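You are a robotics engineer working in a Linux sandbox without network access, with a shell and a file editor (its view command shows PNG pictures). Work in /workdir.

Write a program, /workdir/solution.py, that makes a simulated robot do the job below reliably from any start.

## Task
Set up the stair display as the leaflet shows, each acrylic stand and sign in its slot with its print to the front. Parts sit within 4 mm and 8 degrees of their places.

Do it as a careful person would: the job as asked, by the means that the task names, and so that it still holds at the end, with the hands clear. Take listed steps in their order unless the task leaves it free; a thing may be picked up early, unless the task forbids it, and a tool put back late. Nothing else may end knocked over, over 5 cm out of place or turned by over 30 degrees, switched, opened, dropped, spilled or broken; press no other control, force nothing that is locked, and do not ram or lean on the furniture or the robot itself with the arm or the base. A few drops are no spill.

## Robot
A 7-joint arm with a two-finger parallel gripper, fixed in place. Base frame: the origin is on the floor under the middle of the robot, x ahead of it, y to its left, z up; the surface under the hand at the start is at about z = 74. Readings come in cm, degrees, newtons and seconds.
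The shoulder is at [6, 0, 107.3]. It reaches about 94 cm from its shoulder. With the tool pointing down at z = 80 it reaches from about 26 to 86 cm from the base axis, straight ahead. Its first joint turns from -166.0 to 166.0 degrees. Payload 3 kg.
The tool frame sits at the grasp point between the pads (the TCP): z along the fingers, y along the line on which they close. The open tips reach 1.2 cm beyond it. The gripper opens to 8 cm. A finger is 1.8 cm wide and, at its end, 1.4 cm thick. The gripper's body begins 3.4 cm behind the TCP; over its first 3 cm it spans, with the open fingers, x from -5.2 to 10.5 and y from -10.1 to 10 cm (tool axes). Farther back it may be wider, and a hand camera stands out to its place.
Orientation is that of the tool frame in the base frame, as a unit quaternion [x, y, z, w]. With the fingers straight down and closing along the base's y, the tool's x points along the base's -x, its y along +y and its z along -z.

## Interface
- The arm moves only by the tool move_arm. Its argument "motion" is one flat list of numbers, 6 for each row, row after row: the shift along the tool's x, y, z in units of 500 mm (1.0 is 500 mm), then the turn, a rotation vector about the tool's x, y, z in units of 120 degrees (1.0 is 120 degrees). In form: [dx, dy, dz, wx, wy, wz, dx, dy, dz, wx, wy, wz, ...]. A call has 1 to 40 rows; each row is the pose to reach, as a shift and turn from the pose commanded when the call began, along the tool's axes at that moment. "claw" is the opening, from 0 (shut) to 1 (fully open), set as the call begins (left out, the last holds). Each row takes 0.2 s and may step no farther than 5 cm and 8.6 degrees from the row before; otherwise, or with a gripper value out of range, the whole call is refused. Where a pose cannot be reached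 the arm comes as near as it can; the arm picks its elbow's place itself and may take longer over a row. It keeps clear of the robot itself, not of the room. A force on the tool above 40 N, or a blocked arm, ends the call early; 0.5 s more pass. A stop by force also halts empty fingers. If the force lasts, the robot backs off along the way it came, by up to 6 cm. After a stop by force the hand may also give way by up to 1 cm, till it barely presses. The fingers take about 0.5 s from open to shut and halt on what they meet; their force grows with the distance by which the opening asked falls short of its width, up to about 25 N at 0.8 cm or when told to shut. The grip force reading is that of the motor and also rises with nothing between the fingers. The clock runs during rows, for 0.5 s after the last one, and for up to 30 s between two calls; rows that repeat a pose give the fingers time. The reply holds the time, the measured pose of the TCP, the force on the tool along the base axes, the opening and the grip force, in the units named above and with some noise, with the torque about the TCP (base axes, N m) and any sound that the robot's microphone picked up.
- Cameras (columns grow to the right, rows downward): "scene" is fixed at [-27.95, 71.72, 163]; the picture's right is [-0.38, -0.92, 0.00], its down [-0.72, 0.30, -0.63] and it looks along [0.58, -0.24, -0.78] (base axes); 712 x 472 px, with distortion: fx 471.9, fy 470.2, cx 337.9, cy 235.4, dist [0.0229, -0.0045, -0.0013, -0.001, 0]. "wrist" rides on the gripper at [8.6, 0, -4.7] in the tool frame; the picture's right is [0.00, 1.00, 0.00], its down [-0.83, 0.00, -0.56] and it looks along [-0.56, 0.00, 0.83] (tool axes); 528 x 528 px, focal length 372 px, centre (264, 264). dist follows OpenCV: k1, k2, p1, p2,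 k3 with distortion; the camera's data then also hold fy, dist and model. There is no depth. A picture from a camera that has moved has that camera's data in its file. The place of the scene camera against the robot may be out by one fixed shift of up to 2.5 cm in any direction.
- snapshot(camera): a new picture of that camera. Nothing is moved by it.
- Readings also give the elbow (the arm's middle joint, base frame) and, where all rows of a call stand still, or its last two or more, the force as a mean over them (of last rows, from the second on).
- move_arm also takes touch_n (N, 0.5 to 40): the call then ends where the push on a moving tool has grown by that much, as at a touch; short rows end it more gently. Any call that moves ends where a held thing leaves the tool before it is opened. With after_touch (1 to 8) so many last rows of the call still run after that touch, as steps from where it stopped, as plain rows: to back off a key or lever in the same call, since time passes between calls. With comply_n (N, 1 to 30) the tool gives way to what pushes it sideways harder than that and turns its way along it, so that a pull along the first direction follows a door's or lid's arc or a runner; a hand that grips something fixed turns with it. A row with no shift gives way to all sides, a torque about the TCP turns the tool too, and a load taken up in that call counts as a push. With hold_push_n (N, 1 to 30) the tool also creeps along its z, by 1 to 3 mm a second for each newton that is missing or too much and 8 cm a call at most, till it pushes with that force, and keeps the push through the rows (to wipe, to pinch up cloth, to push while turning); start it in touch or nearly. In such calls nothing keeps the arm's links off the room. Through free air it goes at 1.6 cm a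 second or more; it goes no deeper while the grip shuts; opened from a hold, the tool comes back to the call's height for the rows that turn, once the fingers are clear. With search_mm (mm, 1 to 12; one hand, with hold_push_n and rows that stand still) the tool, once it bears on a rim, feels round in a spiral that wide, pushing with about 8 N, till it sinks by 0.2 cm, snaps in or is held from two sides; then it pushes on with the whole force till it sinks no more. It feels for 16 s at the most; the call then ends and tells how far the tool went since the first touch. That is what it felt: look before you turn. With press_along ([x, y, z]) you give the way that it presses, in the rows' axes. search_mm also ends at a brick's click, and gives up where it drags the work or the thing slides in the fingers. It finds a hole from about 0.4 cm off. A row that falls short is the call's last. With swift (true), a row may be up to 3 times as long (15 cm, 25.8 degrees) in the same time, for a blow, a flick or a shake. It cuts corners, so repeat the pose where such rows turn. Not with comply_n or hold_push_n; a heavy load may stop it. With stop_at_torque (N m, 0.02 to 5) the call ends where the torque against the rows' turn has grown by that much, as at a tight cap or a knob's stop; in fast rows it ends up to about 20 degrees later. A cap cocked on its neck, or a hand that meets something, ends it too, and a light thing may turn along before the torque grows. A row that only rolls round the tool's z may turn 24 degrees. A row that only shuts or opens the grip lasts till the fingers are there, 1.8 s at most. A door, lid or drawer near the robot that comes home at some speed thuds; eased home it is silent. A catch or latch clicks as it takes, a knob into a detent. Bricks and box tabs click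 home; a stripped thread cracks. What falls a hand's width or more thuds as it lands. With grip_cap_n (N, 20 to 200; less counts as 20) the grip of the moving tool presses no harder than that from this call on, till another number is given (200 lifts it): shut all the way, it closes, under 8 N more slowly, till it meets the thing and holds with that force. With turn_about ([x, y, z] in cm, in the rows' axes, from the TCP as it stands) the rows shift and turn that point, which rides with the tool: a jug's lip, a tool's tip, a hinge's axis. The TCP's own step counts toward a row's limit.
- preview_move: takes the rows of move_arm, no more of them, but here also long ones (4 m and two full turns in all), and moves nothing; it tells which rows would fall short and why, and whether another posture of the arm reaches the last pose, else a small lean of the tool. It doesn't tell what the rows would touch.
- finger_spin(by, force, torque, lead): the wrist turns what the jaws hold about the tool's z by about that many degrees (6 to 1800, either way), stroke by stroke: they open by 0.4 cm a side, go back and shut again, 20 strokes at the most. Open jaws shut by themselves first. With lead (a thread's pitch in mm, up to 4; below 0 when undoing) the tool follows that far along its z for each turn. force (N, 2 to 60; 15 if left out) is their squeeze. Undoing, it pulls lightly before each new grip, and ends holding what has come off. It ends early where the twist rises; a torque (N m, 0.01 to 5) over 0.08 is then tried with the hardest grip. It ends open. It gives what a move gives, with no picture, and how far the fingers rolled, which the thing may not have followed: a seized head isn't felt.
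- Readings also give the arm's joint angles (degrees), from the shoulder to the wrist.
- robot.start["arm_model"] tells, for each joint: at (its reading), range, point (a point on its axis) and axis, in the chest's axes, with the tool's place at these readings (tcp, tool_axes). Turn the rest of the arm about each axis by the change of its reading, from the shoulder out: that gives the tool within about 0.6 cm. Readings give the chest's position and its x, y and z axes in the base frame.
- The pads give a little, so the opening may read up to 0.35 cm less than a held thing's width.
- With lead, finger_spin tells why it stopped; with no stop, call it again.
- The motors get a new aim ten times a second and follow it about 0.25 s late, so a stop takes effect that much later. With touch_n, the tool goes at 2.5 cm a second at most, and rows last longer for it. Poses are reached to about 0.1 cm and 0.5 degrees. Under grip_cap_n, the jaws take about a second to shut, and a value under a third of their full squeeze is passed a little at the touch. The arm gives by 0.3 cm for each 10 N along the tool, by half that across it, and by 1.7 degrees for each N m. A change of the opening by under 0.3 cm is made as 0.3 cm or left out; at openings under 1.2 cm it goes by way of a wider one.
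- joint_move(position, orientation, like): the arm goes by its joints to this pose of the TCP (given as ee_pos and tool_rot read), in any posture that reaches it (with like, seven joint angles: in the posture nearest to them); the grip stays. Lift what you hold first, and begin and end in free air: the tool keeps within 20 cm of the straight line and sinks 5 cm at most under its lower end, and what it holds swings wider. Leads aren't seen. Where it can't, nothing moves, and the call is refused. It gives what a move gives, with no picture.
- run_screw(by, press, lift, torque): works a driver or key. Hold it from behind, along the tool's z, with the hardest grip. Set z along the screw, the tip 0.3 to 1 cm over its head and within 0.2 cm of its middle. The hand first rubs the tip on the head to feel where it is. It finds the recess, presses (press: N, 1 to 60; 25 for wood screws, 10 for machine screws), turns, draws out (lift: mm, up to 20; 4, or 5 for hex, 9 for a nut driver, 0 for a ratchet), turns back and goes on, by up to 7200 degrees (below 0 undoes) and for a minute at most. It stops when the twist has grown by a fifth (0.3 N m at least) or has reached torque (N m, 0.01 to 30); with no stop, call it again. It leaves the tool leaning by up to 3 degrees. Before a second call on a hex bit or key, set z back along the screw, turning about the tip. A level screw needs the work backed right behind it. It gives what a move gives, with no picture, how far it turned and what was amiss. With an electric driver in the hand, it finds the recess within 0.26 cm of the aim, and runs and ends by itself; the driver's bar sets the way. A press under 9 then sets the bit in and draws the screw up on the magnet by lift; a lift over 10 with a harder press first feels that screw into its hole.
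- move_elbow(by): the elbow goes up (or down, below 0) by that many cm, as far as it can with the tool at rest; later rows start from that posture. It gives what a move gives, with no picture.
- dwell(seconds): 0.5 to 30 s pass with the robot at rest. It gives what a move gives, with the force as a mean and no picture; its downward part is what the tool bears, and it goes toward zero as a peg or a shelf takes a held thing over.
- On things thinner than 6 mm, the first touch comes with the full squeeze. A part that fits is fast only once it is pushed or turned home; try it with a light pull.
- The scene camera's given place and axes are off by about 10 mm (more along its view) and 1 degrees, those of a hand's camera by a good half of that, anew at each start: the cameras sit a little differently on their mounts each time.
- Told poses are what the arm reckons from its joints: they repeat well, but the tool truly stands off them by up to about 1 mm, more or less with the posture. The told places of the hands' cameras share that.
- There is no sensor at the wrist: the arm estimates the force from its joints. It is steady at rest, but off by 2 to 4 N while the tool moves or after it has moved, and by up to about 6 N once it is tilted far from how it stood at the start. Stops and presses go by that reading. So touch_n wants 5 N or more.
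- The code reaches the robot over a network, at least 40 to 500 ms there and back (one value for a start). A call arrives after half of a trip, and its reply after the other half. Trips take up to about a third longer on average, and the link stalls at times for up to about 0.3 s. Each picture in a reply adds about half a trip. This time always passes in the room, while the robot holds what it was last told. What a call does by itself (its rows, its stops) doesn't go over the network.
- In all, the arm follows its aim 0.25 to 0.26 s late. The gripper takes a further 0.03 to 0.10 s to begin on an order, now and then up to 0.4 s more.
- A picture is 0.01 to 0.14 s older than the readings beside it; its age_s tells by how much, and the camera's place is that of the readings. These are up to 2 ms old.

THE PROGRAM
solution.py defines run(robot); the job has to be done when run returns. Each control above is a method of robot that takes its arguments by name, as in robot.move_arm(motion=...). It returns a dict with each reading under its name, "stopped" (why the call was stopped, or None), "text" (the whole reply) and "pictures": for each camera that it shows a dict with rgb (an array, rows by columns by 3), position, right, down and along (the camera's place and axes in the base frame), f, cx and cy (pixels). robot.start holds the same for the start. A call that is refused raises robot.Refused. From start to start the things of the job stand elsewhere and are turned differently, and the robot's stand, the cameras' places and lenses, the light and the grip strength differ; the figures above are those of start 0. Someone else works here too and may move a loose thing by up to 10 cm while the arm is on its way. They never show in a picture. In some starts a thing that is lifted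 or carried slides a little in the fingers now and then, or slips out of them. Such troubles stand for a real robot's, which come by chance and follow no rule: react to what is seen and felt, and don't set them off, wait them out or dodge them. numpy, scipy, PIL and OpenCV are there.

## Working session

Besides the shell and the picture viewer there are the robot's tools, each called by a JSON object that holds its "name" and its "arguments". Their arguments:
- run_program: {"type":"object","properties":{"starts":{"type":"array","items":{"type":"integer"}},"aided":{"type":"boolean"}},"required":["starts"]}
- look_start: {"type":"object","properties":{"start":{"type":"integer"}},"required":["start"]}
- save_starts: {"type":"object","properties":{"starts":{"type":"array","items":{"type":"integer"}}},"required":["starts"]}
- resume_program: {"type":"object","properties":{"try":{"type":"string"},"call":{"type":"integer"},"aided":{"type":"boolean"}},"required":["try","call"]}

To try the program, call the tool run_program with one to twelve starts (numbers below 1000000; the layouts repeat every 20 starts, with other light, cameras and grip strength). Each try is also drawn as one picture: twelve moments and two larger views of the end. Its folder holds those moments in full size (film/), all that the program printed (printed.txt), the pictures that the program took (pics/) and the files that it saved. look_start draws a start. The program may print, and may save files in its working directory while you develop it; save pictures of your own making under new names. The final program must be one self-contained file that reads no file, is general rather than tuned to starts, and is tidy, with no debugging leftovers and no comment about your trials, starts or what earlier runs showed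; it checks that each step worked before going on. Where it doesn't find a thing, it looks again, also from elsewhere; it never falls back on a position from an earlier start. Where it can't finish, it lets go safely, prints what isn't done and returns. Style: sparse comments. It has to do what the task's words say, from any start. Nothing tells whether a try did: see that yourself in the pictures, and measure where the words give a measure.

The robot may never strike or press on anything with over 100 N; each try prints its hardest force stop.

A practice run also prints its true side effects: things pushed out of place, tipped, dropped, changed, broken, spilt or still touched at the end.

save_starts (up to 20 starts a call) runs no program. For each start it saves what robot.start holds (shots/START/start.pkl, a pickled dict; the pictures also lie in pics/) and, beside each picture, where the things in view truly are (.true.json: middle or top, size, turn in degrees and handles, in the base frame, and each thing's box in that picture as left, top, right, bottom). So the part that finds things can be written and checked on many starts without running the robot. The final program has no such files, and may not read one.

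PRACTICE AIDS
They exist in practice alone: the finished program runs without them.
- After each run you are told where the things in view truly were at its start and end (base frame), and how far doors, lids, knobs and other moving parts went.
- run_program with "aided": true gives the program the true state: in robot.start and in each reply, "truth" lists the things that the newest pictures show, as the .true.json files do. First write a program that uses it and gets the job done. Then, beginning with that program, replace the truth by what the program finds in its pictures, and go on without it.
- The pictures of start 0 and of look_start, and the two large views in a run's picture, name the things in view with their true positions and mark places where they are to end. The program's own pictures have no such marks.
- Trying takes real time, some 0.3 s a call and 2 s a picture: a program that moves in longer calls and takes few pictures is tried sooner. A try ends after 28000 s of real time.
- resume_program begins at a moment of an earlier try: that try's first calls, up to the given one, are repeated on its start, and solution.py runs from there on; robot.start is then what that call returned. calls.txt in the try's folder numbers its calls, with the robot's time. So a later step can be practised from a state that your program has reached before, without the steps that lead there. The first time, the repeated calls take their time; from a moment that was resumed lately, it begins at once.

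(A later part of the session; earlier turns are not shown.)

{"name": "run_program", "arguments": {"starts": [20,21,24,25,26,29,30,32,33,35,36,38], "aided": true}}

```text
start 20: the program ran to its end; ended at 277 s after 173 calls; force stops 2, the hardest at 90 N; side effects: none; picture: runs/006_start20/film.png
truly, at the start (base frame, cm): display base middle [46.6, 53.7, 75.1], turned 36.0 degrees; stepped side panel middle [35.7, 77.5, 80.6], turned -34.0 degrees; stepped side panel middle [39.1, 82.4, 80.6], turned -34.0 degrees; slotted shelf middle [7.8, 62.7, 74.5], turned -44.0 degrees; slotted shelf middle [15.3, 64.1, 74.5], turned -45.0 degrees; slotted shelf middle [22.1, 72.1, 74.5], turned -32.0 degrees; frog acrylic stand middle [58.6, 21.8, 77.9], turned -46.0 degrees; price sign middle [69.5, 21.2, 77.7], turned -46.0 degrees; bird acrylic stand middle [58.5, 32.8, 77.7], turned -46.0 degrees; cat acrylic stand middle [58.7, 10.8, 78.0], turned -46.0 degrees; rabbit acrylic stand middle [64.0, 27.0, 78.3], turned -46.0 degrees; bear acrylic stand middle [47.6, 22.4, 77.9], turned -46.0 degrees; cloud acrylic stand middle [64.1, 16.0, 77.7], turned -46.0 degrees; star acrylic stand middle [53.2, 16.6, 78.0], turned -46.0 degrees; fish acrylic stand middle [53.1, 27.5, 77.7], turned -46.0 degrees; name plate middle [69.3, 32.0, 77.0], turned -46.0 degrees
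truly, at the end (base frame, cm): display base middle [46.6, 53.7, 75.1], turned 36.0 degrees; stepped side panel middle [35.7, 77.5, 80.6], turned -34.0 degrees; stepped side panel middle [39.1, 82.4, 80.6], turned -34.0 degrees; slotted shelf middle [8.2, 63.0, 74.5], turned -44.0 degrees; slotted shelf middle [14.6, 63.1, 74.5], turned -44.0 degrees; slotted shelf middle [22.1, 72.1, 74.5], turned -32.0 degrees; frog acrylic stand middle [58.6, 22.0, 77.9], turned -46.0 degrees; price sign middle [69.7, 21.4, 77.7], turned -46.0 degrees; bird acrylic stand middle [58.6, 32.9, 77.7], turned -46.0 degrees; cat acrylic stand middle [58.8, 11.0, 78.0], turned -46.0 degrees; rabbit acrylic stand middle [64.1, 27.1, 78.3], turned -46.0 degrees; bear acrylic stand middle [47.7, 22.6, 77.9], turned -46.0 degrees; cloud acrylic stand middle [64.2, 16.1, 77.7], turned -46.0 degrees; star acrylic stand middle [53.2, 16.7, 78.0], turned -46.0 degrees; fish acrylic stand middle [53.2, 27.7, 77.7], turned -46.0 degrees; name plate middle [69.3, 32.2, 77.0], turned -46.0 degrees
0, 'foot_top_z': [77.0, 82.7]} {'name': 'frog acrylic stand', 'centre': [58.6, 22.0, 77.9], 'size': [4.1, 0.5, 5.7], 'yaw': -46.0, 'tilt': 0, 'foot_top_z': [75.0, 80.7]}
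   !! 229.1 ['stops so far: 2, the hardest at 90 N'] [58.54 33.   83.91] 2.55
   !! 230.3 ['stops so far: 2, the hardest at 90 N'] [58.46 32.89 80.02] 2.55
   !! 231.9 ['stops so far: 2, the hardest at 90 N'] [58.54 32.9  79.96] 0.45
   !! 233.0 ['stops so far: 2, the hardest at 90 N'] [58.55 32.92 79.96] 0.45
   !! 234.5 ['stops so far: 2, the hardest at 90 N'] [58.42 32.94 82.92] 0.45
   !! 235.9 ['stops so far: 2, the hardest at 90 N'] [58.5  32.89 93.9 ] 0.45
   !! 238.7 ['stops so far: 2, the hardest at 90 N'] [46.59 53.64 94.04] 0.45
   !! 241.4 ['stops so far: 2, the hardest at 90 N'] [58.51 32.88 93.94] 0.45
   !! 242.9 ['stops so far: 2, the hardest at 90 N'] [58.48 32.96 81.91] 0.45
   !! 247.5 ['stops so far: 2, the hardest at 90 N'] [58.55 32.88 79.92] 2.55
   !! 249.2 ['stops so far: 2, the hardest at 90 N'] [58.4 32.9 95.1] 2.55
bird f up:[-0.  -0.   2.1] y0 t0 g0.45 | far:[-0.  -0.   2.2] y-0 t0 g0.45 | back:[0.1 0.  2.2] y-0 t0 g0.45 dz 0.02 249.2
   !! 250.9 ['stops so far: 2, the hardest at 90 N'] [69.57 21.41 95.05] 2.55
   MOVED 250.9 {'name': 'bird acrylic stand', 'centre': [58.5, 32.9, 79.7], 'size': [4.1, 0.5, 5.4], 'yaw': -46.0, 'tilt': 0, 'foot_top_z': [77.0, 82.3]} {'name': 'bird acrylic stand', 'centre': [58.6, 32.9, 77.7], 'size': [4.1, 0.5, 5.4], 'yaw': -46.0, 'tilt': 0, 'foot_top_z': [75.0, 80.4]}
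   !! 253.0 ['stops so far: 2, the hardest at 90 N'] [69.63 21.46 83.84] 2.55
   !! 254.2 ['stops so far: 2, the hardest at 90 N'] [69.65 21.41 79.92] 2.55
   !! 255.9 ['stops so far: 2, the hardest at 90 N'] [69.61 21.41 79.89] 0.51
   !! 257.0 ['stops so far: 2, the hardest at 90 N'] [69.61 21.41 79.89] 0.51
   !! 258.8 ['stops so far: 2, the hardest at 90 N'] [69.57 21.37 82.96] 0.51
   !! 260.3 ['stops so far: 2, the hardest at 90 N'] [69.51 21.32 93.96] 0.51
   !! 263.5 ['stops so far: 2, the hardest at 90 N'] [46.62 53.72 94.  ] 0.51
   !! 267.6 ['stops so far: 2, the hardest at 90 N'] [69.64 21.43 93.96] 0.51
   !! 269.8 ['stops so far: 2, the hardest at 90 N'] [69.65 21.38 81.94] 0.51
   !! 274.2 ['stops so far: 2, the hardest at 90 N'] [69.61 21.38 79.74] 2.49
   !! 276.8 ['stops so far: 2, the hardest at 90 N'] [69.56 21.42 94.84] 2.49
price f up:[ 0.1 -0.1  2.2] y0 t0 g0.51 | far:[0.  0.  2.2] y0 t0 g0.51 | back:[ 0.  -0.   2.1] y0 t0 g0.51 dz -0.01 276.8

start 21: the program ran to its end; ended at 222 s after 173 calls; force stops 0; side effects: none; picture: runs/006_start21/film.png
truly, at the start (base frame, cm): display base middle [29.8, 47.8, 75.1], turned -140.0 degrees; stepped side panel middle [28.5, 81.0, 80.6], turned -51.0 degrees; stepped side panel middle [33.2, 84.8, 80.6], turned -51.0 degrees; slotted shelf middle [-0.5, 61.3, 74.5], turned -36.0 degrees; slotted shelf middle [8.3, 64.1, 74.5], turned -45.0 degrees; slotted shelf middle [15.7, 73.7, 74.5], turned -46.0 degrees; frog acrylic stand middle [52.6, 22.4, 77.9], turned -28.0 degrees; price sign middle [63.2, 25.2, 77.7], turned -28.0 degrees; bird acrylic stand middle [49.1, 32.8, 77.7], turned -28.0 degrees; cat acrylic stand middle [56.1, 12.0, 78.0], turned -28.0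 degrees; rabbit acrylic stand middle [56.2, 29.0, 78.3], turned -28.0 degrees; bear acrylic stand middle [42.0, 19.6, 77.9], turned -28.0 degrees; cloud acrylic stand middle [59.7, 18.6, 77.7], turned -28.0 degrees; star acrylic stand middle [49.1, 15.8, 78.0], turned -28.0 degrees; fish acrylic stand middle [45.6, 26.1, 77.7], turned -28.0 degrees; name plate middle [59.6, 35.4, 77.0], turned -28.0 degrees
truly, at the end (base frame, cm): display base middle [29.8, 47.8, 75.1], turned -140.0 degrees; stepped side panel middle [28.5, 81.0, 80.6], turned -51.0 degrees; stepped side panel middle [33.2, 84.8, 80.6], turned -51.0 degrees; slotted shelf middle [-0.5, 61.4, 74.5], turned -36.0 degrees; slotted shelf middle [8.3, 64.1, 74.5], turned -45.0 degrees; slotted shelf middle [15.7, 73.7, 74.5], turned -46.0 degrees; frog acrylic stand middle [52.7, 22.5, 77.9], turned -27.0 degrees; price sign middle [63.4, 25.3, 77.7], turned -28.0 degrees; bird acrylic stand middle [49.2, 32.9, 77.7], turned -27.0 degrees; cat acrylic stand middle [56.2, 12.1, 78.0], turned -27.0 degrees; rabbit acrylic stand middle [56.2, 29.1, 78.3], turned -28.0 degrees; bear acrylic stand middle [42.0, 19.6, 77.9], turned -28.0 degrees; cloud acrylic stand middle [59.7, 18.8, 77.7], turned -27.0 degrees; star acrylic stand middle [49.2, 15.9, 78.0], turned -28.0 degrees; fish acrylic stand middle [45.5, 25.9, 77.7], turned -28.0 degrees; name plate middle [59.6, 35.5, 77.0], turned -28.0 degrees
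], 'size': [4.1, 0.5, 6.0], 'yaw': -28.0, 'tilt': 0, 'foot_top_z': [76.5, 82.5]} {'name': 'cat acrylic stand', 'centre': [56.2, 12.0, 78.0], 'size': [4.1, 0.5, 6.0], 'yaw': -28.0, 'tilt': 0, 'foot_top_z': [75.0, 81.0]}
bear e up:[0.  0.  1.1] y-1 t0 g4.03 | far:[0.1 0.1 1.2] y-0 t0 g4.03 | back:[0.1 0.  1.1] y0 t0 g4.03 dz 0.01 71.5
   MOVED 74.8 {'name': 'bear acrylic stand', 'centre': [42.0, 19.5, 79.8], 'size': [4.1, 0.5, 5.7], 'yaw': -28.0, 'tilt': 0, 'foot_top_z': [77.0, 82.6]} {'name': 'bear acrylic stand', 'centre': [42.0, 19.6, 77.9], 'size': [4.1, 0.5, 5.7], 'yaw': -28.0, 'tilt': 0, 'foot_top_z': [75.0, 80.7]}
shelf 0 up:[0. 0. 1.] y-0 t0 g4.34 | far:[ 0.1 -0.1  1. ] y-0 t0 g4.34 | back:[ 0. -0.  1.] y0 t0 g4.34 dz 0.05 94.8
cloud f up:[-0.  -0.1  2.2] y0 t0 g0.43 | far:[-0.  -0.1  2.1] y1 t0 g0.43 | back:[-0.  -0.   2.2] y1 t0 g0.43 dz -0.01 119.8
   MOVED 121.2 {'name': 'cloud acrylic stand', 'centre': [59.7, 18.6, 79.7], 'size': [4.7, 0.5, 5.4], 'yaw': -27.0, 'tilt': 0, 'foot_top_z': [77.0, 82.4]} {'name': 'cloud acrylic stand', 'centre': [59.7, 18.7, 77.7], 'size': [4.7, 0.5, 5.4], 'yaw': -27.0, 'tilt': 0, 'foot_top_z': [75.0, 80.4]}
   !! 126.9 ['stopped in row 4: the held thing left the tool; the commanded pose is now the measured one'] [45.56 26.2  82.87] 0.0
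fish f up:[ 0.2  0.1 16.3] y-1 t0 g0.0 | far:[24.2 11.6 16.3] y-1 t0 g0.0 | back:[0.1 0.1 4.2] y-1 t0 g0.0 dz 1.69 138.5
shelf 1 up:[0.  0.1 1. ] y0 t0 g4.34 | far:[-0.  -0.   0.9] y-0 t0 g4.34 | back:[-0.   0.   0.9] y-0 t0 g4.34 dz 0.02 158.8
frog f up:[ 0.1 -0.1  2.4] y0 t0 g0.43 | far:[-0. -0.  3.] y-0 t0 g0.41 | back:[ 0.1 -0.1  2.9] y0 t0 g0.41 dz 0.66 182.2
   MOVED 183.4 {'name': 'frog acrylic stand', 'centre': [52.8, 22.4, 79.3], 'size': [4.1, 0.5, 5.7], 'yaw': -28.0, 'tilt': 0, 'foot_top_z': [76.4, 82.1]} {'name': 'frog acrylic stand', 'centre': [52.7, 22.4, 77.9], 'size': [4.1, 0.5, 5.7], 'yaw': -28.0, 'tilt': 0, 'foot_top_z': [75.0, 80.7]}
bird f up:[ 0.  -0.1  2.1] y0 t0 g0.43 | far:[-0.  -0.   2.2] y1 t0 g0.43 | back:[ 0.  -0.1  2.2] y1 t0 g0.43 dz -0.03 201.7
   MOVED 203.2 {'name': 'bird acrylic stand', 'centre': [49.2, 32.8, 79.7], 'size': [4.1, 0.5, 5.4], 'yaw': -27.0, 'tilt': 0, 'foot_top_z': [77.0, 82.4]} {'name': 'bird acrylic stand', 'centre': [49.2, 32.8, 77.7], 'size': [4.1, 0.5, 5.4], 'yaw': -28.0, 'tilt': 0, 'foot_top_z': [75.0, 80.4]}
price f up:[ 0.  -0.1  2.1] y0 t0 g0.43 | far:[ 0.  -0.1  2.1] y0 t0 g0.43 | back:[ 0.1 -0.1  2.1] y0 t0 g0.43 dz -0.04 221.9

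start 24: the program ran to its end; ended at 241 s after 173 calls; force stops 0; side effects: none; picture: runs/006_start24/film.png
truly, at the start (base frame, cm): display base middle [63.7, 25.6, 75.1], turned 0.0 degrees; stepped side panel middle [74.5, 50.1, 80.6], turned -76.0 degrees; stepped side panel middle [80.3, 51.5, 80.6], turned -76.0 degrees; slotted shelf middle [42.7, 59.4, 74.5], turned -93.0 degrees; slotted shelf middle [51.1, 53.0, 74.5], turned -88.0 degrees; slotted shelf middle [59.6, 59.4, 74.5], turned -84.0 degrees; frog acrylic stand middle [56.3, -10.6, 77.9], turned -81.0 degrees; price sign middle [64.9, -17.4, 77.7], turned -81.0 degrees; bird acrylic stand middle [62.5, -1.6, 77.7], turned -81.0 degrees; cat acrylic stand middle [50.1, -19.6, 78.0], turned -81.0 degrees; rabbit acrylic stand middle [63.7, -9.5, 78.3], turned -81.0 degrees; bear acrylic stand middle [47.7, -3.8, 77.9], turned -81.0 degrees; cloud acrylic stand middle [57.5, -18.5, 77.7], turned -81.0 degrees; star acrylic stand middle [48.9, -11.7, 78.0], turned -81.0 degrees; fish acrylic stand middle [55.1, -2.7, 77.7], turned -81.0 degrees; name plate middle [70.9, -8.4, 77.0], turned -81.0 degrees
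truly, at the end (base frame, cm): display base middle [63.7, 25.6, 75.1], turned 0.0 degrees; stepped side panel middle [74.5, 50.1, 80.6], turned -76.0 degrees; stepped side panel middle [80.3, 51.5, 80.6], turned -76.0 degrees; slotted shelf middle [42.7, 59.4, 74.5], turned -93.0 degrees; slotted shelf middle [51.1, 52.9, 74.5], turned -88.0 degrees; slotted shelf middle [59.6, 59.4, 74.5], turned -84.0 degrees; frog acrylic stand middle [56.3, -10.6, 77.9], turned -81.0 degrees; price sign middle [64.9, -17.4, 77.7], turned -81.0 degrees; bird acrylic stand middle [62.5, -1.5, 77.7], turned -81.0 degrees; cat acrylic stand middle [50.1, -19.6, 78.0], turned -81.0 degrees; rabbit acrylic stand middle [63.7, -9.5, 78.3], turned -81.0 degrees; bear acrylic stand middle [47.7, -3.8, 77.9], turned -81.0 degrees; cloud acrylic stand middle [57.5, -18.4, 77.7], turned -81.0 degrees; star acrylic stand middle [48.8, -11.7, 78.0], turned -81.0 degrees; fish acrylic stand middle [55.1, -2.7, 77.7], turned -81.0 degrees; name plate middle [70.9, -8.4, 77.0], turned -81.0 degrees
lt': 0, 'foot_top_z': [75.0, 81.0]}
bear e up:[ 0.  -0.   1.1] y0 t0 g4.05 | far:[ 0.  -0.   1.2] y0 t0 g4.05 | back:[-0.   0.   1.2] y0 t0 g4.05 dz 0.01 76.9
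   MOVED 81.0 {'name': 'bear acrylic stand', 'centre': [47.7, -3.7, 79.8], 'size': [4.1, 0.5, 5.7], 'yaw': -81.0, 'tilt': 0, 'foot_top_z': [77.0, 82.7]} {'name': 'bear acrylic stand', 'centre': [47.7, -3.8, 77.9], 'size': [4.1, 0.5, 5.7], 'yaw': -81.0, 'tilt': 0, 'foot_top_z': [75.0, 80.7]}
shelf 0 up:[-0.  -0.   0.8] y-0 t0 g4.35 | far:[ 0.1 -0.   0.8] y0 t1 g4.35 | back:[0.1 0.1 0.8] y-0 t0 g4.35 dz -0.06 101.9
cloud f up:[-0.  -0.   2.2] y-0 t1 g0.44 | far:[ 0.  -0.1  2.2] y0 t0 g0.41 | back:[-0.   0.   2.2] y0 t0 g0.41 dz 0.00 130.5
   MOVED 132.8 {'name': 'cloud acrylic stand', 'centre': [57.5, -18.4, 79.7], 'size': [4.7, 0.5, 5.4], 'yaw': -81.0, 'tilt': 0, 'foot_top_z': [77.0, 82.4]} {'name': 'cloud acrylic stand', 'centre': [57.5, -18.4, 77.7], 'size': [4.7, 0.5, 5.4], 'yaw': -81.0, 'tilt': 0, 'foot_top_z': [75.0, 80.4]}
fish f up:[-0.1  0.   2.2] y0 t0 g0.44 | far:[0.  0.  2.3] y-0 t0 g0.41 | back:[0.  0.  2.1] y0 t0 g0.41 dz 0.01 152.5
   MOVED 155.9 {'name': 'fish acrylic stand', 'centre': [55.1, -2.7, 79.7], 'size': [4.7, 0.5, 5.4], 'yaw': -81.0, 'tilt': 0, 'foot_top_z': [77.0, 82.3]} {'name': 'fish acrylic stand', 'centre': [55.1, -2.7, 77.7], 'size': [4.7, 0.5, 5.4], 'yaw': -81.0, 'tilt': 0, 'foot_top_z': [75.0, 80.4]}
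shelf 1 up:[-0.  -0.   0.8] y0 t0 g4.35 | far:[ 0.  -0.   0.8] y0 t0 g4.35 | back:[-0.  -0.   0.9] y0 t0 g4.35 dz -0.04 175.6
frog f up:[0.  0.1 2.4] y-0 t0 g0.44 | far:[-0.1  0.1  2.4] y-0 t0 g0.44 | back:[0.  0.1 2.3] y-0 t0 g0.44 dz 0.01 198.7
   MOVED 200.0 {'name': 'frog acrylic stand', 'centre': [56.3, -10.6, 79.8], 'size': [4.1, 0.5, 5.7], 'yaw': -81.0, 'tilt': 0, 'foot_top_z': [76.9, 82.6]} {'name': 'frog acrylic stand', 'centre': [56.3, -10.6, 77.9], 'size': [4.1, 0.5, 5.7], 'yaw': -81.0, 'tilt': 0, 'foot_top_z': [75.0, 80.7]}
bird f up:[-0.1 -0.   2.2] y-0 t0 g0.41 | far:[-0.1  0.1  2.2] y1 t0 g0.41 | back:[-0.1 -0.   2.1] y0 t0 g0.41 dz -0.01 218.9
   MOVED 220.4 {'name': 'bird acrylic stand', 'centre': [62.5, -1.5, 79.7], 'size': [4.1, 0.5, 5.4], 'yaw': -81.0, 'tilt': 0, 'foot_top_z': [77.0, 82.4]} {'name': 'bird acrylic stand', 'centre': [62.5, -1.5, 77.7], 'size': [4.1, 0.5, 5.4], 'yaw': -81.0, 'tilt': 0, 'foot_top_z': [75.0, 80.4]}
price f up:[-0.   0.   2.2] y-0 t0 g0.44 | far:[-0.1  0.   2.3] y-0 t0 g0.44 | back:[-0.  -0.   2.2] y-0 t0 g0.44 dz 0.03 240.5

start 25: the program ran to its end; ended at 233 s after 173 calls; force stops 2, the hardest at 83 N; side effects: none; picture: runs/006_start25/film.png
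truly, at the start (base frame, cm): display base middle [36.1, 46.1, 75.1], turned 35.0 degrees; stepped side panel middle [25.3, 71.3, 80.6], turned -30.0 degrees; stepped side panel middle [28.3, 76.5, 80.6], turned -30.0 degrees; slotted shelf middle [2.4, 57.6, 74.5], turned -40.0 degrees; slotted shelf middle [10.2, 60.0, 74.5], turned -45.0 degrees; slotted shelf middle [17.3, 65.4, 74.5], turned -51.0 degrees; frog acrylic stand middle [59.0, 20.0, 77.9], turned -58.0 degrees; price sign middle [69.6, 17.2, 77.7], turned -58.0 degrees; bird acrylic stand middle [61.1, 30.7, 77.7], turned -58.0 degrees; cat acrylic stand middle [56.9, 9.2, 78.0], turned -58.0 degrees; rabbit acrylic stand middle [65.4, 24.0, 78.3], turned -58.0 degrees; bear acrylic stand middle [48.4, 22.8, 77.9], turned -58.0 degrees; cloud acrylic stand middle [63.3, 13.2, 77.7], turned -58.0 degrees; star acrylic stand middle [52.7, 16.0, 78.0], turned -58.0 degrees; fish acrylic stand middle [54.8, 26.7, 77.7], turned -58.0 degrees; name plate middle [71.6, 27.8, 77.0], turned -58.0 degrees
truly, at the end (base frame, cm): display base middle [36.1, 46.1, 75.1], turned 35.0 degrees; stepped side panel middle [25.3, 71.3, 80.6], turned -30.0 degrees; stepped side panel middle [28.3, 76.5, 80.6], turned -30.0 degrees; slotted shelf middle [3.3, 58.7, 74.5], turned -41.0 degrees; slotted shelf middle [10.9, 60.7, 74.5], turned -45.0 degrees; slotted shelf middle [17.3, 65.4, 74.5], turned -51.0 degrees; frog acrylic stand middle [59.0, 20.0, 77.9], turned -58.0 degrees; price sign middle [69.7, 17.2, 77.7], turned -58.0 degrees; bird acrylic stand middle [61.2, 30.7, 77.7], turned -58.0 degrees; cat acrylic stand middle [56.9, 9.3, 78.0], turned -58.0 degrees; rabbit acrylic stand middle [65.4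, 24.0, 78.3], turned -58.0 degrees; bear acrylic stand middle [48.5, 22.9, 77.9], turned -58.0 degrees; cloud acrylic stand middle [63.3, 13.3, 77.7], turned -58.0 degrees; star acrylic stand middle [52.7, 15.9, 78.0], turned -58.0 degrees; fish acrylic stand middle [54.9, 26.7, 77.7], turned -58.0 degrees; name plate middle [71.6, 27.8, 77.0], turned -58.0 degrees
_top_z': [77.0, 82.7]} {'name': 'frog acrylic stand', 'centre': [59.0, 20.0, 77.9], 'size': [4.1, 0.5, 5.7], 'yaw': -58.0, 'tilt': 0, 'foot_top_z': [75.0, 80.7]}
   !! 193.1 ['stops so far: 2, the hardest at 83 N'] [61.23 30.82 83.87] 2.52
   !! 194.0 ['stops so far: 2, the hardest at 83 N'] [61.18 30.85 79.91] 2.52
   !! 195.3 ['stops so far: 2, the hardest at 83 N'] [61.11 30.85 79.85] 0.51
   !! 196.2 ['stops so far: 2, the hardest at 83 N'] [61.22 30.76 79.87] 0.51
   !! 197.6 ['stops so far: 2, the hardest at 83 N'] [61.17 30.81 82.87] 0.51
   !! 198.8 ['stops so far: 2, the hardest at 83 N'] [61.16 30.77 93.99] 0.51
   !! 201.2 ['stops so far: 2, the hardest at 83 N'] [36.09 46.12 94.02] 0.51
   !! 204.2 ['stops so far: 2, the hardest at 83 N'] [61.19 30.85 93.99] 0.51
   !! 206.2 ['stops so far: 2, the hardest at 83 N'] [61.23 30.88 81.89] 0.51
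   !! 209.1 ['stops so far: 2, the hardest at 83 N'] [61.21 30.79 79.68] 2.49
   !! 210.6 ['stops so far: 2, the hardest at 83 N'] [61.27 30.79 95.01] 2.49
bird f up:[ 0.1 -0.   2.1] y0 t0 g0.51 | far:[0.  0.  2.1] y0 t0 g0.51 | back:[ 0.  -0.1  2.1] y0 t0 g0.51 dz -0.04 210.6
   !! 212.0 ['stops so far: 2, the hardest at 83 N'] [69.55 17.2  94.9 ] 2.49
   MOVED 212.0 {'name': 'bird acrylic stand', 'centre': [61.3, 30.9, 79.8], 'size': [4.1, 0.5, 5.4], 'yaw': -58.0, 'tilt': 0, 'foot_top_z': [77.1, 82.5]} {'name': 'bird acrylic stand', 'centre': [61.2, 30.7, 77.7], 'size': [4.1, 0.5, 5.4], 'yaw': -58.0, 'tilt': 0, 'foot_top_z': [75.0, 80.4]}
   !! 213.5 ['stops so far: 2, the hardest at 83 N'] [69.66 17.15 83.93] 2.49
   !! 214.5 ['stops so far: 2, the hardest at 83 N'] [69.63 17.15 79.9 ] 2.49
   !! 215.4 ['stops so far: 2, the hardest at 83 N'] [69.57 17.26 79.89] 0.51
   !! 216.2 ['stops so far: 2, the hardest at 83 N'] [69.61 17.17 79.88] 0.51
   !! 217.7 ['stops so far: 2, the hardest at 83 N'] [69.57 17.22 82.83] 0.51
   !! 218.9 ['stops so far: 2, the hardest at 83 N'] [69.55 17.18 93.99] 0.51
   !! 222.6 ['stops so far: 2, the hardest at 83 N'] [36.17 46.01 93.9 ] 0.51
   !! 226.2 ['stops so far: 2, the hardest at 83 N'] [69.42 17.29 94.01] 0.51
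   !! 228.3 ['stops so far: 2, the hardest at 83 N'] [69.58 17.16 82.  ] 0.51
   !! 231.2 ['stops so far: 2, the hardest at 83 N'] [69.61 17.16 79.69] 2.49
   !! 232.6 ['stops so far: 2, the hardest at 83 N'] [69.61 17.19 94.91] 2.49
price f up:[ 0.  -0.   2.1] y-0 t0 g0.51 | far:[ 0.  -0.   2.1] y-0 t0 g0.51 | back:[-0.  -0.   2.1] y-0 t0 g0.51 dz -0.04 232.6

start 26: the program ran to its end; ended at 228 s after 173 calls; force stops 0; side effects: none; picture: runs/006_start26/film.png
truly, at the start (base frame, cm): display base middle [60.1, 17.8, 75.1], turned -43.0 degrees; stepped side panel middle [71.5, 53.8, 80.6], turned -93.0 degrees; stepped side panel middle [77.5, 53.5, 80.6], turned -93.0 degrees; slotted shelf middle [47.5, 54.1, 74.5], turned -89.0 degrees; slotted shelf middle [56.7, 54.0, 74.5], turned -90.0 degrees; slotted shelf middle [64.1, 53.9, 74.5], turned -93.0 degrees; frog acrylic stand middle [63.6, -13.7, 77.9], turned -84.0 degrees; price sign middle [71.9, -20.9, 77.7], turned -84.0 degrees; bird acrylic stand middle [70.2, -5.0, 77.7], turned -84.0 degrees; cat acrylic stand middle [56.9, -22.4, 78.0], turned -84.0 degrees; rabbit acrylic stand middle [71.0, -12.9, 78.3], turned -84.0 degrees; bear acrylic stand middle [55.3, -6.5, 77.9], turned -84.0 degrees; cloud acrylic stand middle [64.4, -21.7, 77.7], turned -84.0 degrees; star acrylic stand middle [56.1, -14.5, 78.0], turned -84.0 degrees; fish acrylic stand middle [62.8, -5.8, 77.7], turned -84.0 degrees; name plate middle [78.3, -12.2, 77.0], turned -84.0 degrees
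truly, at the end (base frame, cm): display base middle [60.1, 17.8, 75.1], turned -43.0 degrees; stepped side panel middle [71.5, 53.8, 80.6], turned -93.0 degrees; stepped side panel middle [77.5, 53.5, 80.6], turned -93.0 degrees; slotted shelf middle [47.5, 54.1, 74.5], turned -89.0 degrees; slotted shelf middle [56.7, 54.0, 74.5], turned -90.0 degrees; slotted shelf middle [64.1, 53.9, 74.5], turned -93.0 degrees; frog acrylic stand middle [63.6, -13.7, 77.9], turned -84.0 degrees; price sign middle [71.9, -20.9, 77.7], turned -84.0 degrees; bird acrylic stand middle [70.3, -5.0, 77.7], turned -84.0 degrees; cat acrylic stand middle [57.0, -22.5, 78.0], turned -84.0 degrees; rabbit acrylic stand middle [71.0, -12.9, 78.3], turned -84.0 degrees; bear acrylic stand middle [55.3, -6.4, 77.9], turned -84.0 degrees; cloud acrylic stand middle [64.5, -21.7, 77.7], turned -84.0 degrees; star acrylic stand middle [56.1, -14.5, 78.0], turned -84.0 degrees; fish acrylic stand middle [62.8, -5.8, 77.7], turned -84.0 degrees; name plate middle [78.3, -12.2, 77.0], turned -84.0 degrees
   MOVED 75.8 {'name': 'bear acrylic stand', 'centre': [55.3, -6.5, 80.0], 'size': [4.1, 0.5, 5.7], 'yaw': -84.0, 'tilt': 0, 'foot_top_z': [77.1, 82.8]} {'name': 'bear acrylic stand', 'centre': [55.3, -6.4, 77.9], 'size': [4.1, 0.5, 5.7], 'yaw': -84.0, 'tilt': 0, 'foot_top_z': [75.0, 80.7]}
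shelf 0 up:[-0.  -0.   0.9] y-0 t0 g4.34 | far:[-0.   0.   0.9] y0 t1 g4.34 | back:[ 0.  -0.   0.9] y0 t0 g4.34 dz 0.00 95.9
cloud f up:[-0.1 -0.   2.2] y0 t1 g0.44 | far:[-0.  -0.   2.2] y-0 t0 g0.44 | back:[-0.  -0.   2.2] y-0 t0 g0.44 dz -0.01 120.5
   MOVED 122.7 {'name': 'cloud acrylic stand', 'centre': [64.5, -21.7, 79.7], 'size': [4.7, 0.5, 5.4], 'yaw': -84.0, 'tilt': 0, 'foot_top_z': [77.0, 82.4]} {'name': 'cloud acrylic stand', 'centre': [64.4, -21.7, 77.7], 'size': [4.7, 0.5, 5.4], 'yaw': -84.0, 'tilt': 0, 'foot_top_z': [75.0, 80.4]}
   !! 139.0 ['mean force: [-0.98, 0.24, 1.05]'] [62.79 -5.73 79.9 ] 2.52
fish f up:[0.  0.  2.2] y-0 t0 g0.44 | far:[ 0.  -0.   2.2] y-0 t0 g0.44 | back:[ 0.1 -0.   2.2] y0 t0 g0.44 dz 0.00 140.5
   MOVED 144.7 {'name': 'fish acrylic stand', 'centre': [62.9, -5.9, 79.7], 'size': [4.7, 0.5, 5.4], 'yaw': -84.0, 'tilt': 0, 'foot_top_z': [77.0, 82.4]} {'name': 'fish acrylic stand', 'centre': [62.8, -5.8, 77.7], 'size': [4.7, 0.5, 5.4], 'yaw': -84.0, 'tilt': 0, 'foot_top_z': [75.0, 80.4]}
shelf 1 up:[ 0.1 -0.   0.8] y0 t0 g4.34 | far:[ 0.2 -0.   0.8] y0 t0 g4.34 | back:[0.1 0.  0.9] y0 t0 g4.34 dz -0.08 165.3
   !! 186.3 ['mean force: [0.41, 0.18, 0.64]'] [ 63.61 -13.67  80.16] 2.52
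frog f up:[ 0.  -0.   2.3] y0 t0 g0.44 | far:[-0.1  0.   2.3] y-0 t0 g0.44 | back:[-0.   0.   2.3] y-0 t0 g0.44 dz -0.03 187.8
   MOVED 189.1 {'name': 'frog acrylic stand', 'centre': [63.6, -13.7, 80.0], 'size': [4.1, 0.5, 5.7], 'yaw': -84.0, 'tilt': 0, 'foot_top_z': [77.1, 82.8]} {'name': 'frog acrylic stand', 'centre': [63.6, -13.7, 77.9], 'size': [4.1, 0.5, 5.7], 'yaw': -84.0, 'tilt': 0, 'foot_top_z': [75.0, 80.7]}
bird f up:[-0.  -0.   2.1] y-0 t0 g0.44 | far:[-0.  -0.   2.1] y0 t0 g0.44 | back:[-0.  -0.1  2. ] y-0 t0 g0.44 dz -0.05 206.9
   MOVED 208.4 {'name': 'bird acrylic stand', 'centre': [70.3, -5.0, 79.8], 'size': [4.1, 0.5, 5.4], 'yaw': -84.0, 'tilt': 0, 'foot_top_z': [77.1, 82.4]} {'name': 'bird acrylic stand', 'centre': [70.3, -5.0, 77.7], 'size': [4.1, 0.5, 5.4], 'yaw': -84.0, 'tilt': 0, 'foot_top_z': [75.0, 80.4]}
price f up:[-0.   0.   2.1] y-0 t1 g0.44 | far:[-0.1 -0.1  2.2] y-0 t0 g0.44 | back:[-0.1 -0.   2.2] y-0 t0 g0.44 dz -0.02 228.3

start 29: the program ran to its end; ended at 234 s after 173 calls; force stops 0; side effects: none; picture: runs/006_start29/film.png
truly, at the start (base frame, cm): display base middle [56.1, 21.5, 75.1], turned -87.0 degrees; stepped side panel middle [70.2, 54.2, 80.6], turned -84.0 degrees; stepped side panel middle [76.2, 54.8, 80.6], turned -84.0 degrees; slotted shelf middle [44.2, 52.1, 74.5], turned -91.0 degrees; slotted shelf middle [51.7, 56.0, 74.5], turned -86.0 degrees; slotted shelf middle [61.1, 50.8, 74.5], turned -100.0 degrees; frog acrylic stand middle [59.7, -7.1, 77.9], turned -88.0 degrees; price sign middle [67.4, -14.8, 77.7], turned -88.0 degrees; bird acrylic stand middle [66.9, 1.1, 77.7], turned -88.0 degrees; cat acrylic stand middle [52.4, -15.4, 78.0], turned -88.0 degrees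; rabbit acrylic stand middle [67.2, -6.8, 78.3], turned -88.0 degrees; bear acrylic stand middle [51.9, 0.6, 77.9], turned -88.0 degrees; cloud acrylic stand middle [59.9, -15.1, 77.7], turned -88.0 degrees; star acrylic stand middle [52.2, -7.3, 78.0], turned -88.0 degrees; fish acrylic stand middle [59.4, 0.9, 77.7], turned -88.0 degrees; name plate middle [74.5, -6.6, 77.0], turned -88.0 degrees
truly, at the end (base frame, cm): display base middle [56.1, 21.5, 75.1], turned -87.0 degrees; stepped side panel middle [70.2, 54.2, 80.6], turned -84.0 degrees; stepped side panel middle [76.2, 54.8, 80.6], turned -84.0 degrees; slotted shelf middle [44.2, 52.1, 74.5], turned -90.0 degrees; slotted shelf middle [51.8, 56.1, 74.5], turned -86.0 degrees; slotted shelf middle [61.1, 50.8, 74.5], turned -100.0 degrees; frog acrylic stand middle [59.7, -7.1, 77.9], turned -88.0 degrees; price sign middle [67.4, -14.9, 77.7], turned -88.0 degrees; bird acrylic stand middle [66.9, 1.1, 77.7], turned -88.0 degrees; cat acrylic stand middle [52.4, -15.3, 78.0], turned -88.0 degrees; rabbit acrylic stand middle [67.1, -6.8, 78.3], turned -88.0 degrees; bear acrylic stand middle [51.9, 0.6, 77.9], turned -88.0 degrees; cloud acrylic stand middle [59.9, -15.0, 77.7], turned -88.0 degrees; star acrylic stand middle [52.1, -7.3, 78.0], turned -88.0 degrees; fish acrylic stand middle [59.4, 0.8, 77.7], turned -88.0 degrees; name plate middle [74.4, -6.6, 77.0], turned -88.0 degrees
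88.0, 'tilt': 0, 'foot_top_z': [75.0, 81.0]}
bear e up:[-0.  -0.   1.2] y-0 t0 g4.06 | far:[0.  0.  1.2] y0 t0 g4.06 | back:[ 0.  -0.1  1.1] y0 t0 g4.06 dz 0.72 74.3
   MOVED 77.7 {'name': 'bear acrylic stand', 'centre': [51.9, 0.5, 79.9], 'size': [4.1, 0.5, 5.7], 'yaw': -88.0, 'tilt': 0, 'foot_top_z': [77.1, 82.8]} {'name': 'bear acrylic stand', 'centre': [51.9, 0.6, 77.9], 'size': [4.1, 0.5, 5.7], 'yaw': -88.0, 'tilt': 0, 'foot_top_z': [75.0, 80.7]}
shelf 0 up:[-0.1 -0.   0.9] y1 t0 g4.36 | far:[-0.1 -0.1  0.8] y1 t0 g4.36 | back:[-0.  -0.   0.9] y1 t0 g4.36 dz -0.03 97.2
cloud f up:[-0.1 -0.   2.2] y-0 t0 g0.46 | far:[-0.1  0.   2.2] y0 t0 g0.46 | back:[-0.1  0.   2.2] y0 t0 g0.46 dz 0.04 124.6
   MOVED 126.2 {'name': 'cloud acrylic stand', 'centre': [59.8, -15.1, 79.6], 'size': [4.7, 0.5, 5.4], 'yaw': -88.0, 'tilt': 0, 'foot_top_z': [76.9, 82.3]} {'name': 'cloud acrylic stand', 'centre': [59.9, -15.0, 77.7], 'size': [4.7, 0.5, 5.4], 'yaw': -88.0, 'tilt': 0, 'foot_top_z': [75.0, 80.4]}
fish f up:[ 0.1 -0.   2.2] y0 t0 g0.46 | far:[ 0.1 -0.   2.2] y0 t0 g0.46 | back:[0.1 0.  2.1] y0 t0 g0.46 dz 0.00 144.9
   MOVED 148.3 {'name': 'fish acrylic stand', 'centre': [59.5, 0.8, 79.7], 'size': [4.7, 0.5, 5.4], 'yaw': -88.0, 'tilt': 0, 'foot_top_z': [77.0, 82.4]} {'name': 'fish acrylic stand', 'centre': [59.4, 0.8, 77.7], 'size': [4.7, 0.5, 5.4], 'yaw': -88.0, 'tilt': 0, 'foot_top_z': [75.0, 80.4]}
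shelf 1 up:[-0.1 -0.   0.9] y-0 t0 g4.36 | far:[ 0.  -0.1  0.9] y0 t0 g4.36 | back:[-0.   0.   0.9] y-0 t0 g4.36 dz 0.02 168.7
frog f up:[ 0.  -0.1  2.3] y0 t0 g0.46 | far:[-0.  -0.1  2.4] y0 t0 g0.46 | back:[-0.1 -0.   2.3] y-0 t0 g0.46 dz 0.02 192.8
   MOVED 194.1 {'name': 'frog acrylic stand', 'centre': [59.7, -7.1, 79.8], 'size': [4.1, 0.5, 5.7], 'yaw': -88.0, 'tilt': 0, 'foot_top_z': [76.9, 82.6]} {'name': 'frog acrylic stand', 'centre': [59.7, -7.1, 77.9], 'size': [4.1, 0.5, 5.7], 'yaw': -88.0, 'tilt': 0, 'foot_top_z': [75.0, 80.7]}
bird f up:[ 0.1 -0.   2.2] y0 t1 g0.46 | far:[ 0.1 -0.1  2.2] y0 t1 g0.46 | back:[0.1 0.1 2.2] y0 t1 g0.46 dz 0.00 212.7
   MOVED 214.3 {'name': 'bird acrylic stand', 'centre': [66.9, 1.1, 79.7], 'size': [4.1, 0.5, 5.4], 'yaw': -88.0, 'tilt': 1, 'foot_top_z': [77.0, 82.4]} {'name': 'bird acrylic stand', 'centre': [66.9, 1.1, 77.7], 'size': [4.1, 0.5, 5.4], 'yaw': -88.0, 'tilt': 0, 'foot_top_z': [75.0, 80.4]}
price f up:[ 0.1 -0.   2.1] y0 t0 g0.49 | far:[ 0.  -0.   2.1] y0 t0 g0.49 | back:[ 0.1 -0.   2.2] y-0 t0 g0.49 dz -0.04 233.9

start 30: the program ran to its end; ended at 250 s after 173 calls; force stops 0; side effects: none; picture: runs/006_start30/film.png
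truly, at the start (base frame, cm): display base middle [51.3, 18.6, 75.1], turned 96.0 degrees; stepped side panel middle [71.9, 40.5, 80.6], turned -86.0 degrees; stepped side panel middle [77.8, 40.9, 80.6], turned -86.0 degrees; slotted shelf middle [42.1, 53.3, 74.5], turned -84.0 degrees; slotted shelf middle [50.8, 54.4, 74.5], turned -89.0 degrees; slotted shelf middle [62.0, 49.0, 74.5], turned -87.0 degrees; frog acrylic stand middle [60.4, -12.8, 77.9], turned -95.0 degrees; price sign middle [67.2, -21.3, 77.7], turned -95.0 degrees; bird acrylic stand middle [68.5, -5.4, 77.7], turned -95.0 degrees; cat acrylic stand middle [52.3, -20.2, 78.0], turned -95.0 degrees; rabbit acrylic stand middle [67.8, -13.4, 78.3], turned -95.0 degrees; bear acrylic stand middle [53.5, -4.2, 77.9], turned -95.0 degrees; cloud acrylic stand middle [59.7, -20.7, 77.7], turned -95.0 degrees; star acrylic stand middle [52.9, -12.2, 78.0], turned -95.0 degrees; fish acrylic stand middle [61.0, -4.8, 77.7], turned -95.0 degrees; name plate middle [75.1, -13.9, 77.0], turned -95.0 degrees
truly, at the end (base frame, cm): display base middle [51.3, 18.6, 75.1], turned 96.0 degrees; stepped side panel middle [71.9, 40.5, 80.6], turned -86.0 degrees; stepped side panel middle [77.8, 40.9, 80.6], turned -86.0 degrees; slotted shelf middle [42.1, 53.4, 74.5], turned -84.0 degrees; slotted shelf middle [50.7, 54.3, 74.5], turned -89.0 degrees; slotted shelf middle [62.0, 49.0, 74.5], turned -87.0 degrees; frog acrylic stand middle [60.4, -12.7, 77.9], turned -95.0 degrees; price sign middle [67.2, -21.3, 77.7], turned -95.0 degrees; bird acrylic stand middle [68.4, -5.3, 77.7], turned -95.0 degrees; cat acrylic stand middle [57.5, 2.6, 74.2], turned 155.0 degrees; rabbit acrylic stand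 middle [67.8, -13.4, 78.3], turned -95.0 degrees; bear acrylic stand middle [53.1, -4.1, 77.9], turned -95.0 degrees; cloud acrylic stand middle [56.2, -3.9, 76.3], turned 128.0 degrees; star acrylic stand middle [52.9, -12.1, 78.0], turned -94.0 degrees; fish acrylic stand middle [61.0, -4.9, 77.7], turned -95.0 degrees; name plate middle [75.1, -13.9, 77.0], turned -95.0 degrees
.5
   MOVED 78.8 {'name': 'bear acrylic stand', 'centre': [53.5, -4.1, 79.9], 'size': [4.1, 0.5, 5.7], 'yaw': -95.0, 'tilt': 0, 'foot_top_z': [77.0, 82.7]} {'name': 'bear acrylic stand', 'centre': [53.5, -4.1, 77.9], 'size': [4.1, 0.5, 5.7], 'yaw': -95.0, 'tilt': 0, 'foot_top_z': [75.0, 80.7]}
shelf 0 up:[-0.   0.1  0.8] y0 t0 g4.36 | far:[-0.  -0.   0.8] y0 t0 g4.36 | back:[-0.1 -0.   1.2] y-0 t0 g4.36 dz 0.32 102.1
   !! 120.2 ['heard: thud', 'stopped in row 9: the held thing left the tool; the commanded pose is now the measured one'] [ 58.87 -16.88  94.02] 0.0
cloud f up:[ 0.  -0.   2.2] y-0 t0 g0.43 | far:[-0.  -0.   2.2] y-0 t0 g0.43 | back:[-16.5   3.2   3.7] y-0 t138 g0.0 dz -0.26 126.3
   MOVED 136.7 {'name': 'cloud acrylic stand', 'centre': [57.9, -3.9, 78.4], 'size': [4.7, 0.5, 5.4], 'yaw': 85.0, 'tilt': 138, 'foot_top_z': [74.9, 82.0]} {'name': 'cloud acrylic stand', 'centre': [56.2, -3.9, 76.3], 'size': [4.7, 0.5, 5.4], 'yaw': 128.0, 'tilt': 90, 'foot_top_z': [76.0, 76.5]}
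fish f up:[ 0.2 -0.   2.3] y-0 t1 g0.43 | far:[0.1 0.  2.2] y-0 t0 g0.43 | back:[ 0.2 -0.1  2.2] y-0 t0 g0.43 dz 0.04 150.2
   MOVED 154.4 {'name': 'fish acrylic stand', 'centre': [61.0, -4.9, 79.7], 'size': [4.7, 0.5, 5.4], 'yaw': -95.0, 'tilt': 0, 'foot_top_z': [77.0, 82.4]} {'name': 'fish acrylic stand', 'centre': [61.0, -4.9, 77.7], 'size': [4.7, 0.5, 5.4], 'yaw': -95.0, 'tilt': 0, 'foot_top_z': [75.0, 80.4]}
shelf 1 up:[0.1 0.  0.9] y0 t0 g4.39 | far:[ 0.2 -0.   0.9] y0 t0 g4.39 | back:[0.1 0.  0.9] y0 t0 g4.39 dz 0.01 176.7
frog f up:[-0.  -0.   2.4] y0 t1 g0.43 | far:[-0.   0.   2.3] y-0 t0 g0.43 | back:[ 0.  -0.   2.4] y-0 t0 g0.43 dz 0.05 202.7
   MOVED 204.8 {'name': 'frog acrylic stand', 'centre': [60.4, -12.8, 79.8], 'size': [4.1, 0.5, 5.7], 'yaw': -95.0, 'tilt': 0, 'foot_top_z': [77.0, 82.7]} {'name': 'frog acrylic stand', 'centre': [60.4, -12.7, 77.9], 'size': [4.1, 0.5, 5.7], 'yaw': -95.0, 'tilt': 0, 'foot_top_z': [75.0, 80.7]}
bird f up:[-0.1 -0.   2.2] y0 t0 g0.43 | far:[-0.1  0.   2.6] y0 t0 g0.43 | back:[-0.  -0.   2.6] y0 t0 g0.43 dz 0.43 226.2
   MOVED 227.6 {'name': 'bird acrylic stand', 'centre': [68.5, -5.3, 79.2], 'size': [4.1, 0.5, 5.4], 'yaw': -95.0, 'tilt': 0, 'foot_top_z': [76.5, 81.9]} {'name': 'bird acrylic stand', 'centre': [68.5, -5.3, 77.7], 'size': [4.1, 0.5, 5.4], 'yaw': -95.0, 'tilt': 0, 'foot_top_z': [75.0, 80.4]}
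price f up:[-0.  -0.1  2.2] y0 t1 g0.47 | far:[-0.   0.   2.1] y0 t1 g0.47 | back:[ 0.  -0.   2.2] y-0 t1 g0.47 dz 0.00 249.5

start 32: the program ran to its end; ended at 226 s after 173 calls; force stops 4, the hardest at 149 N; side effects: none; picture: runs/006_start32/film.png
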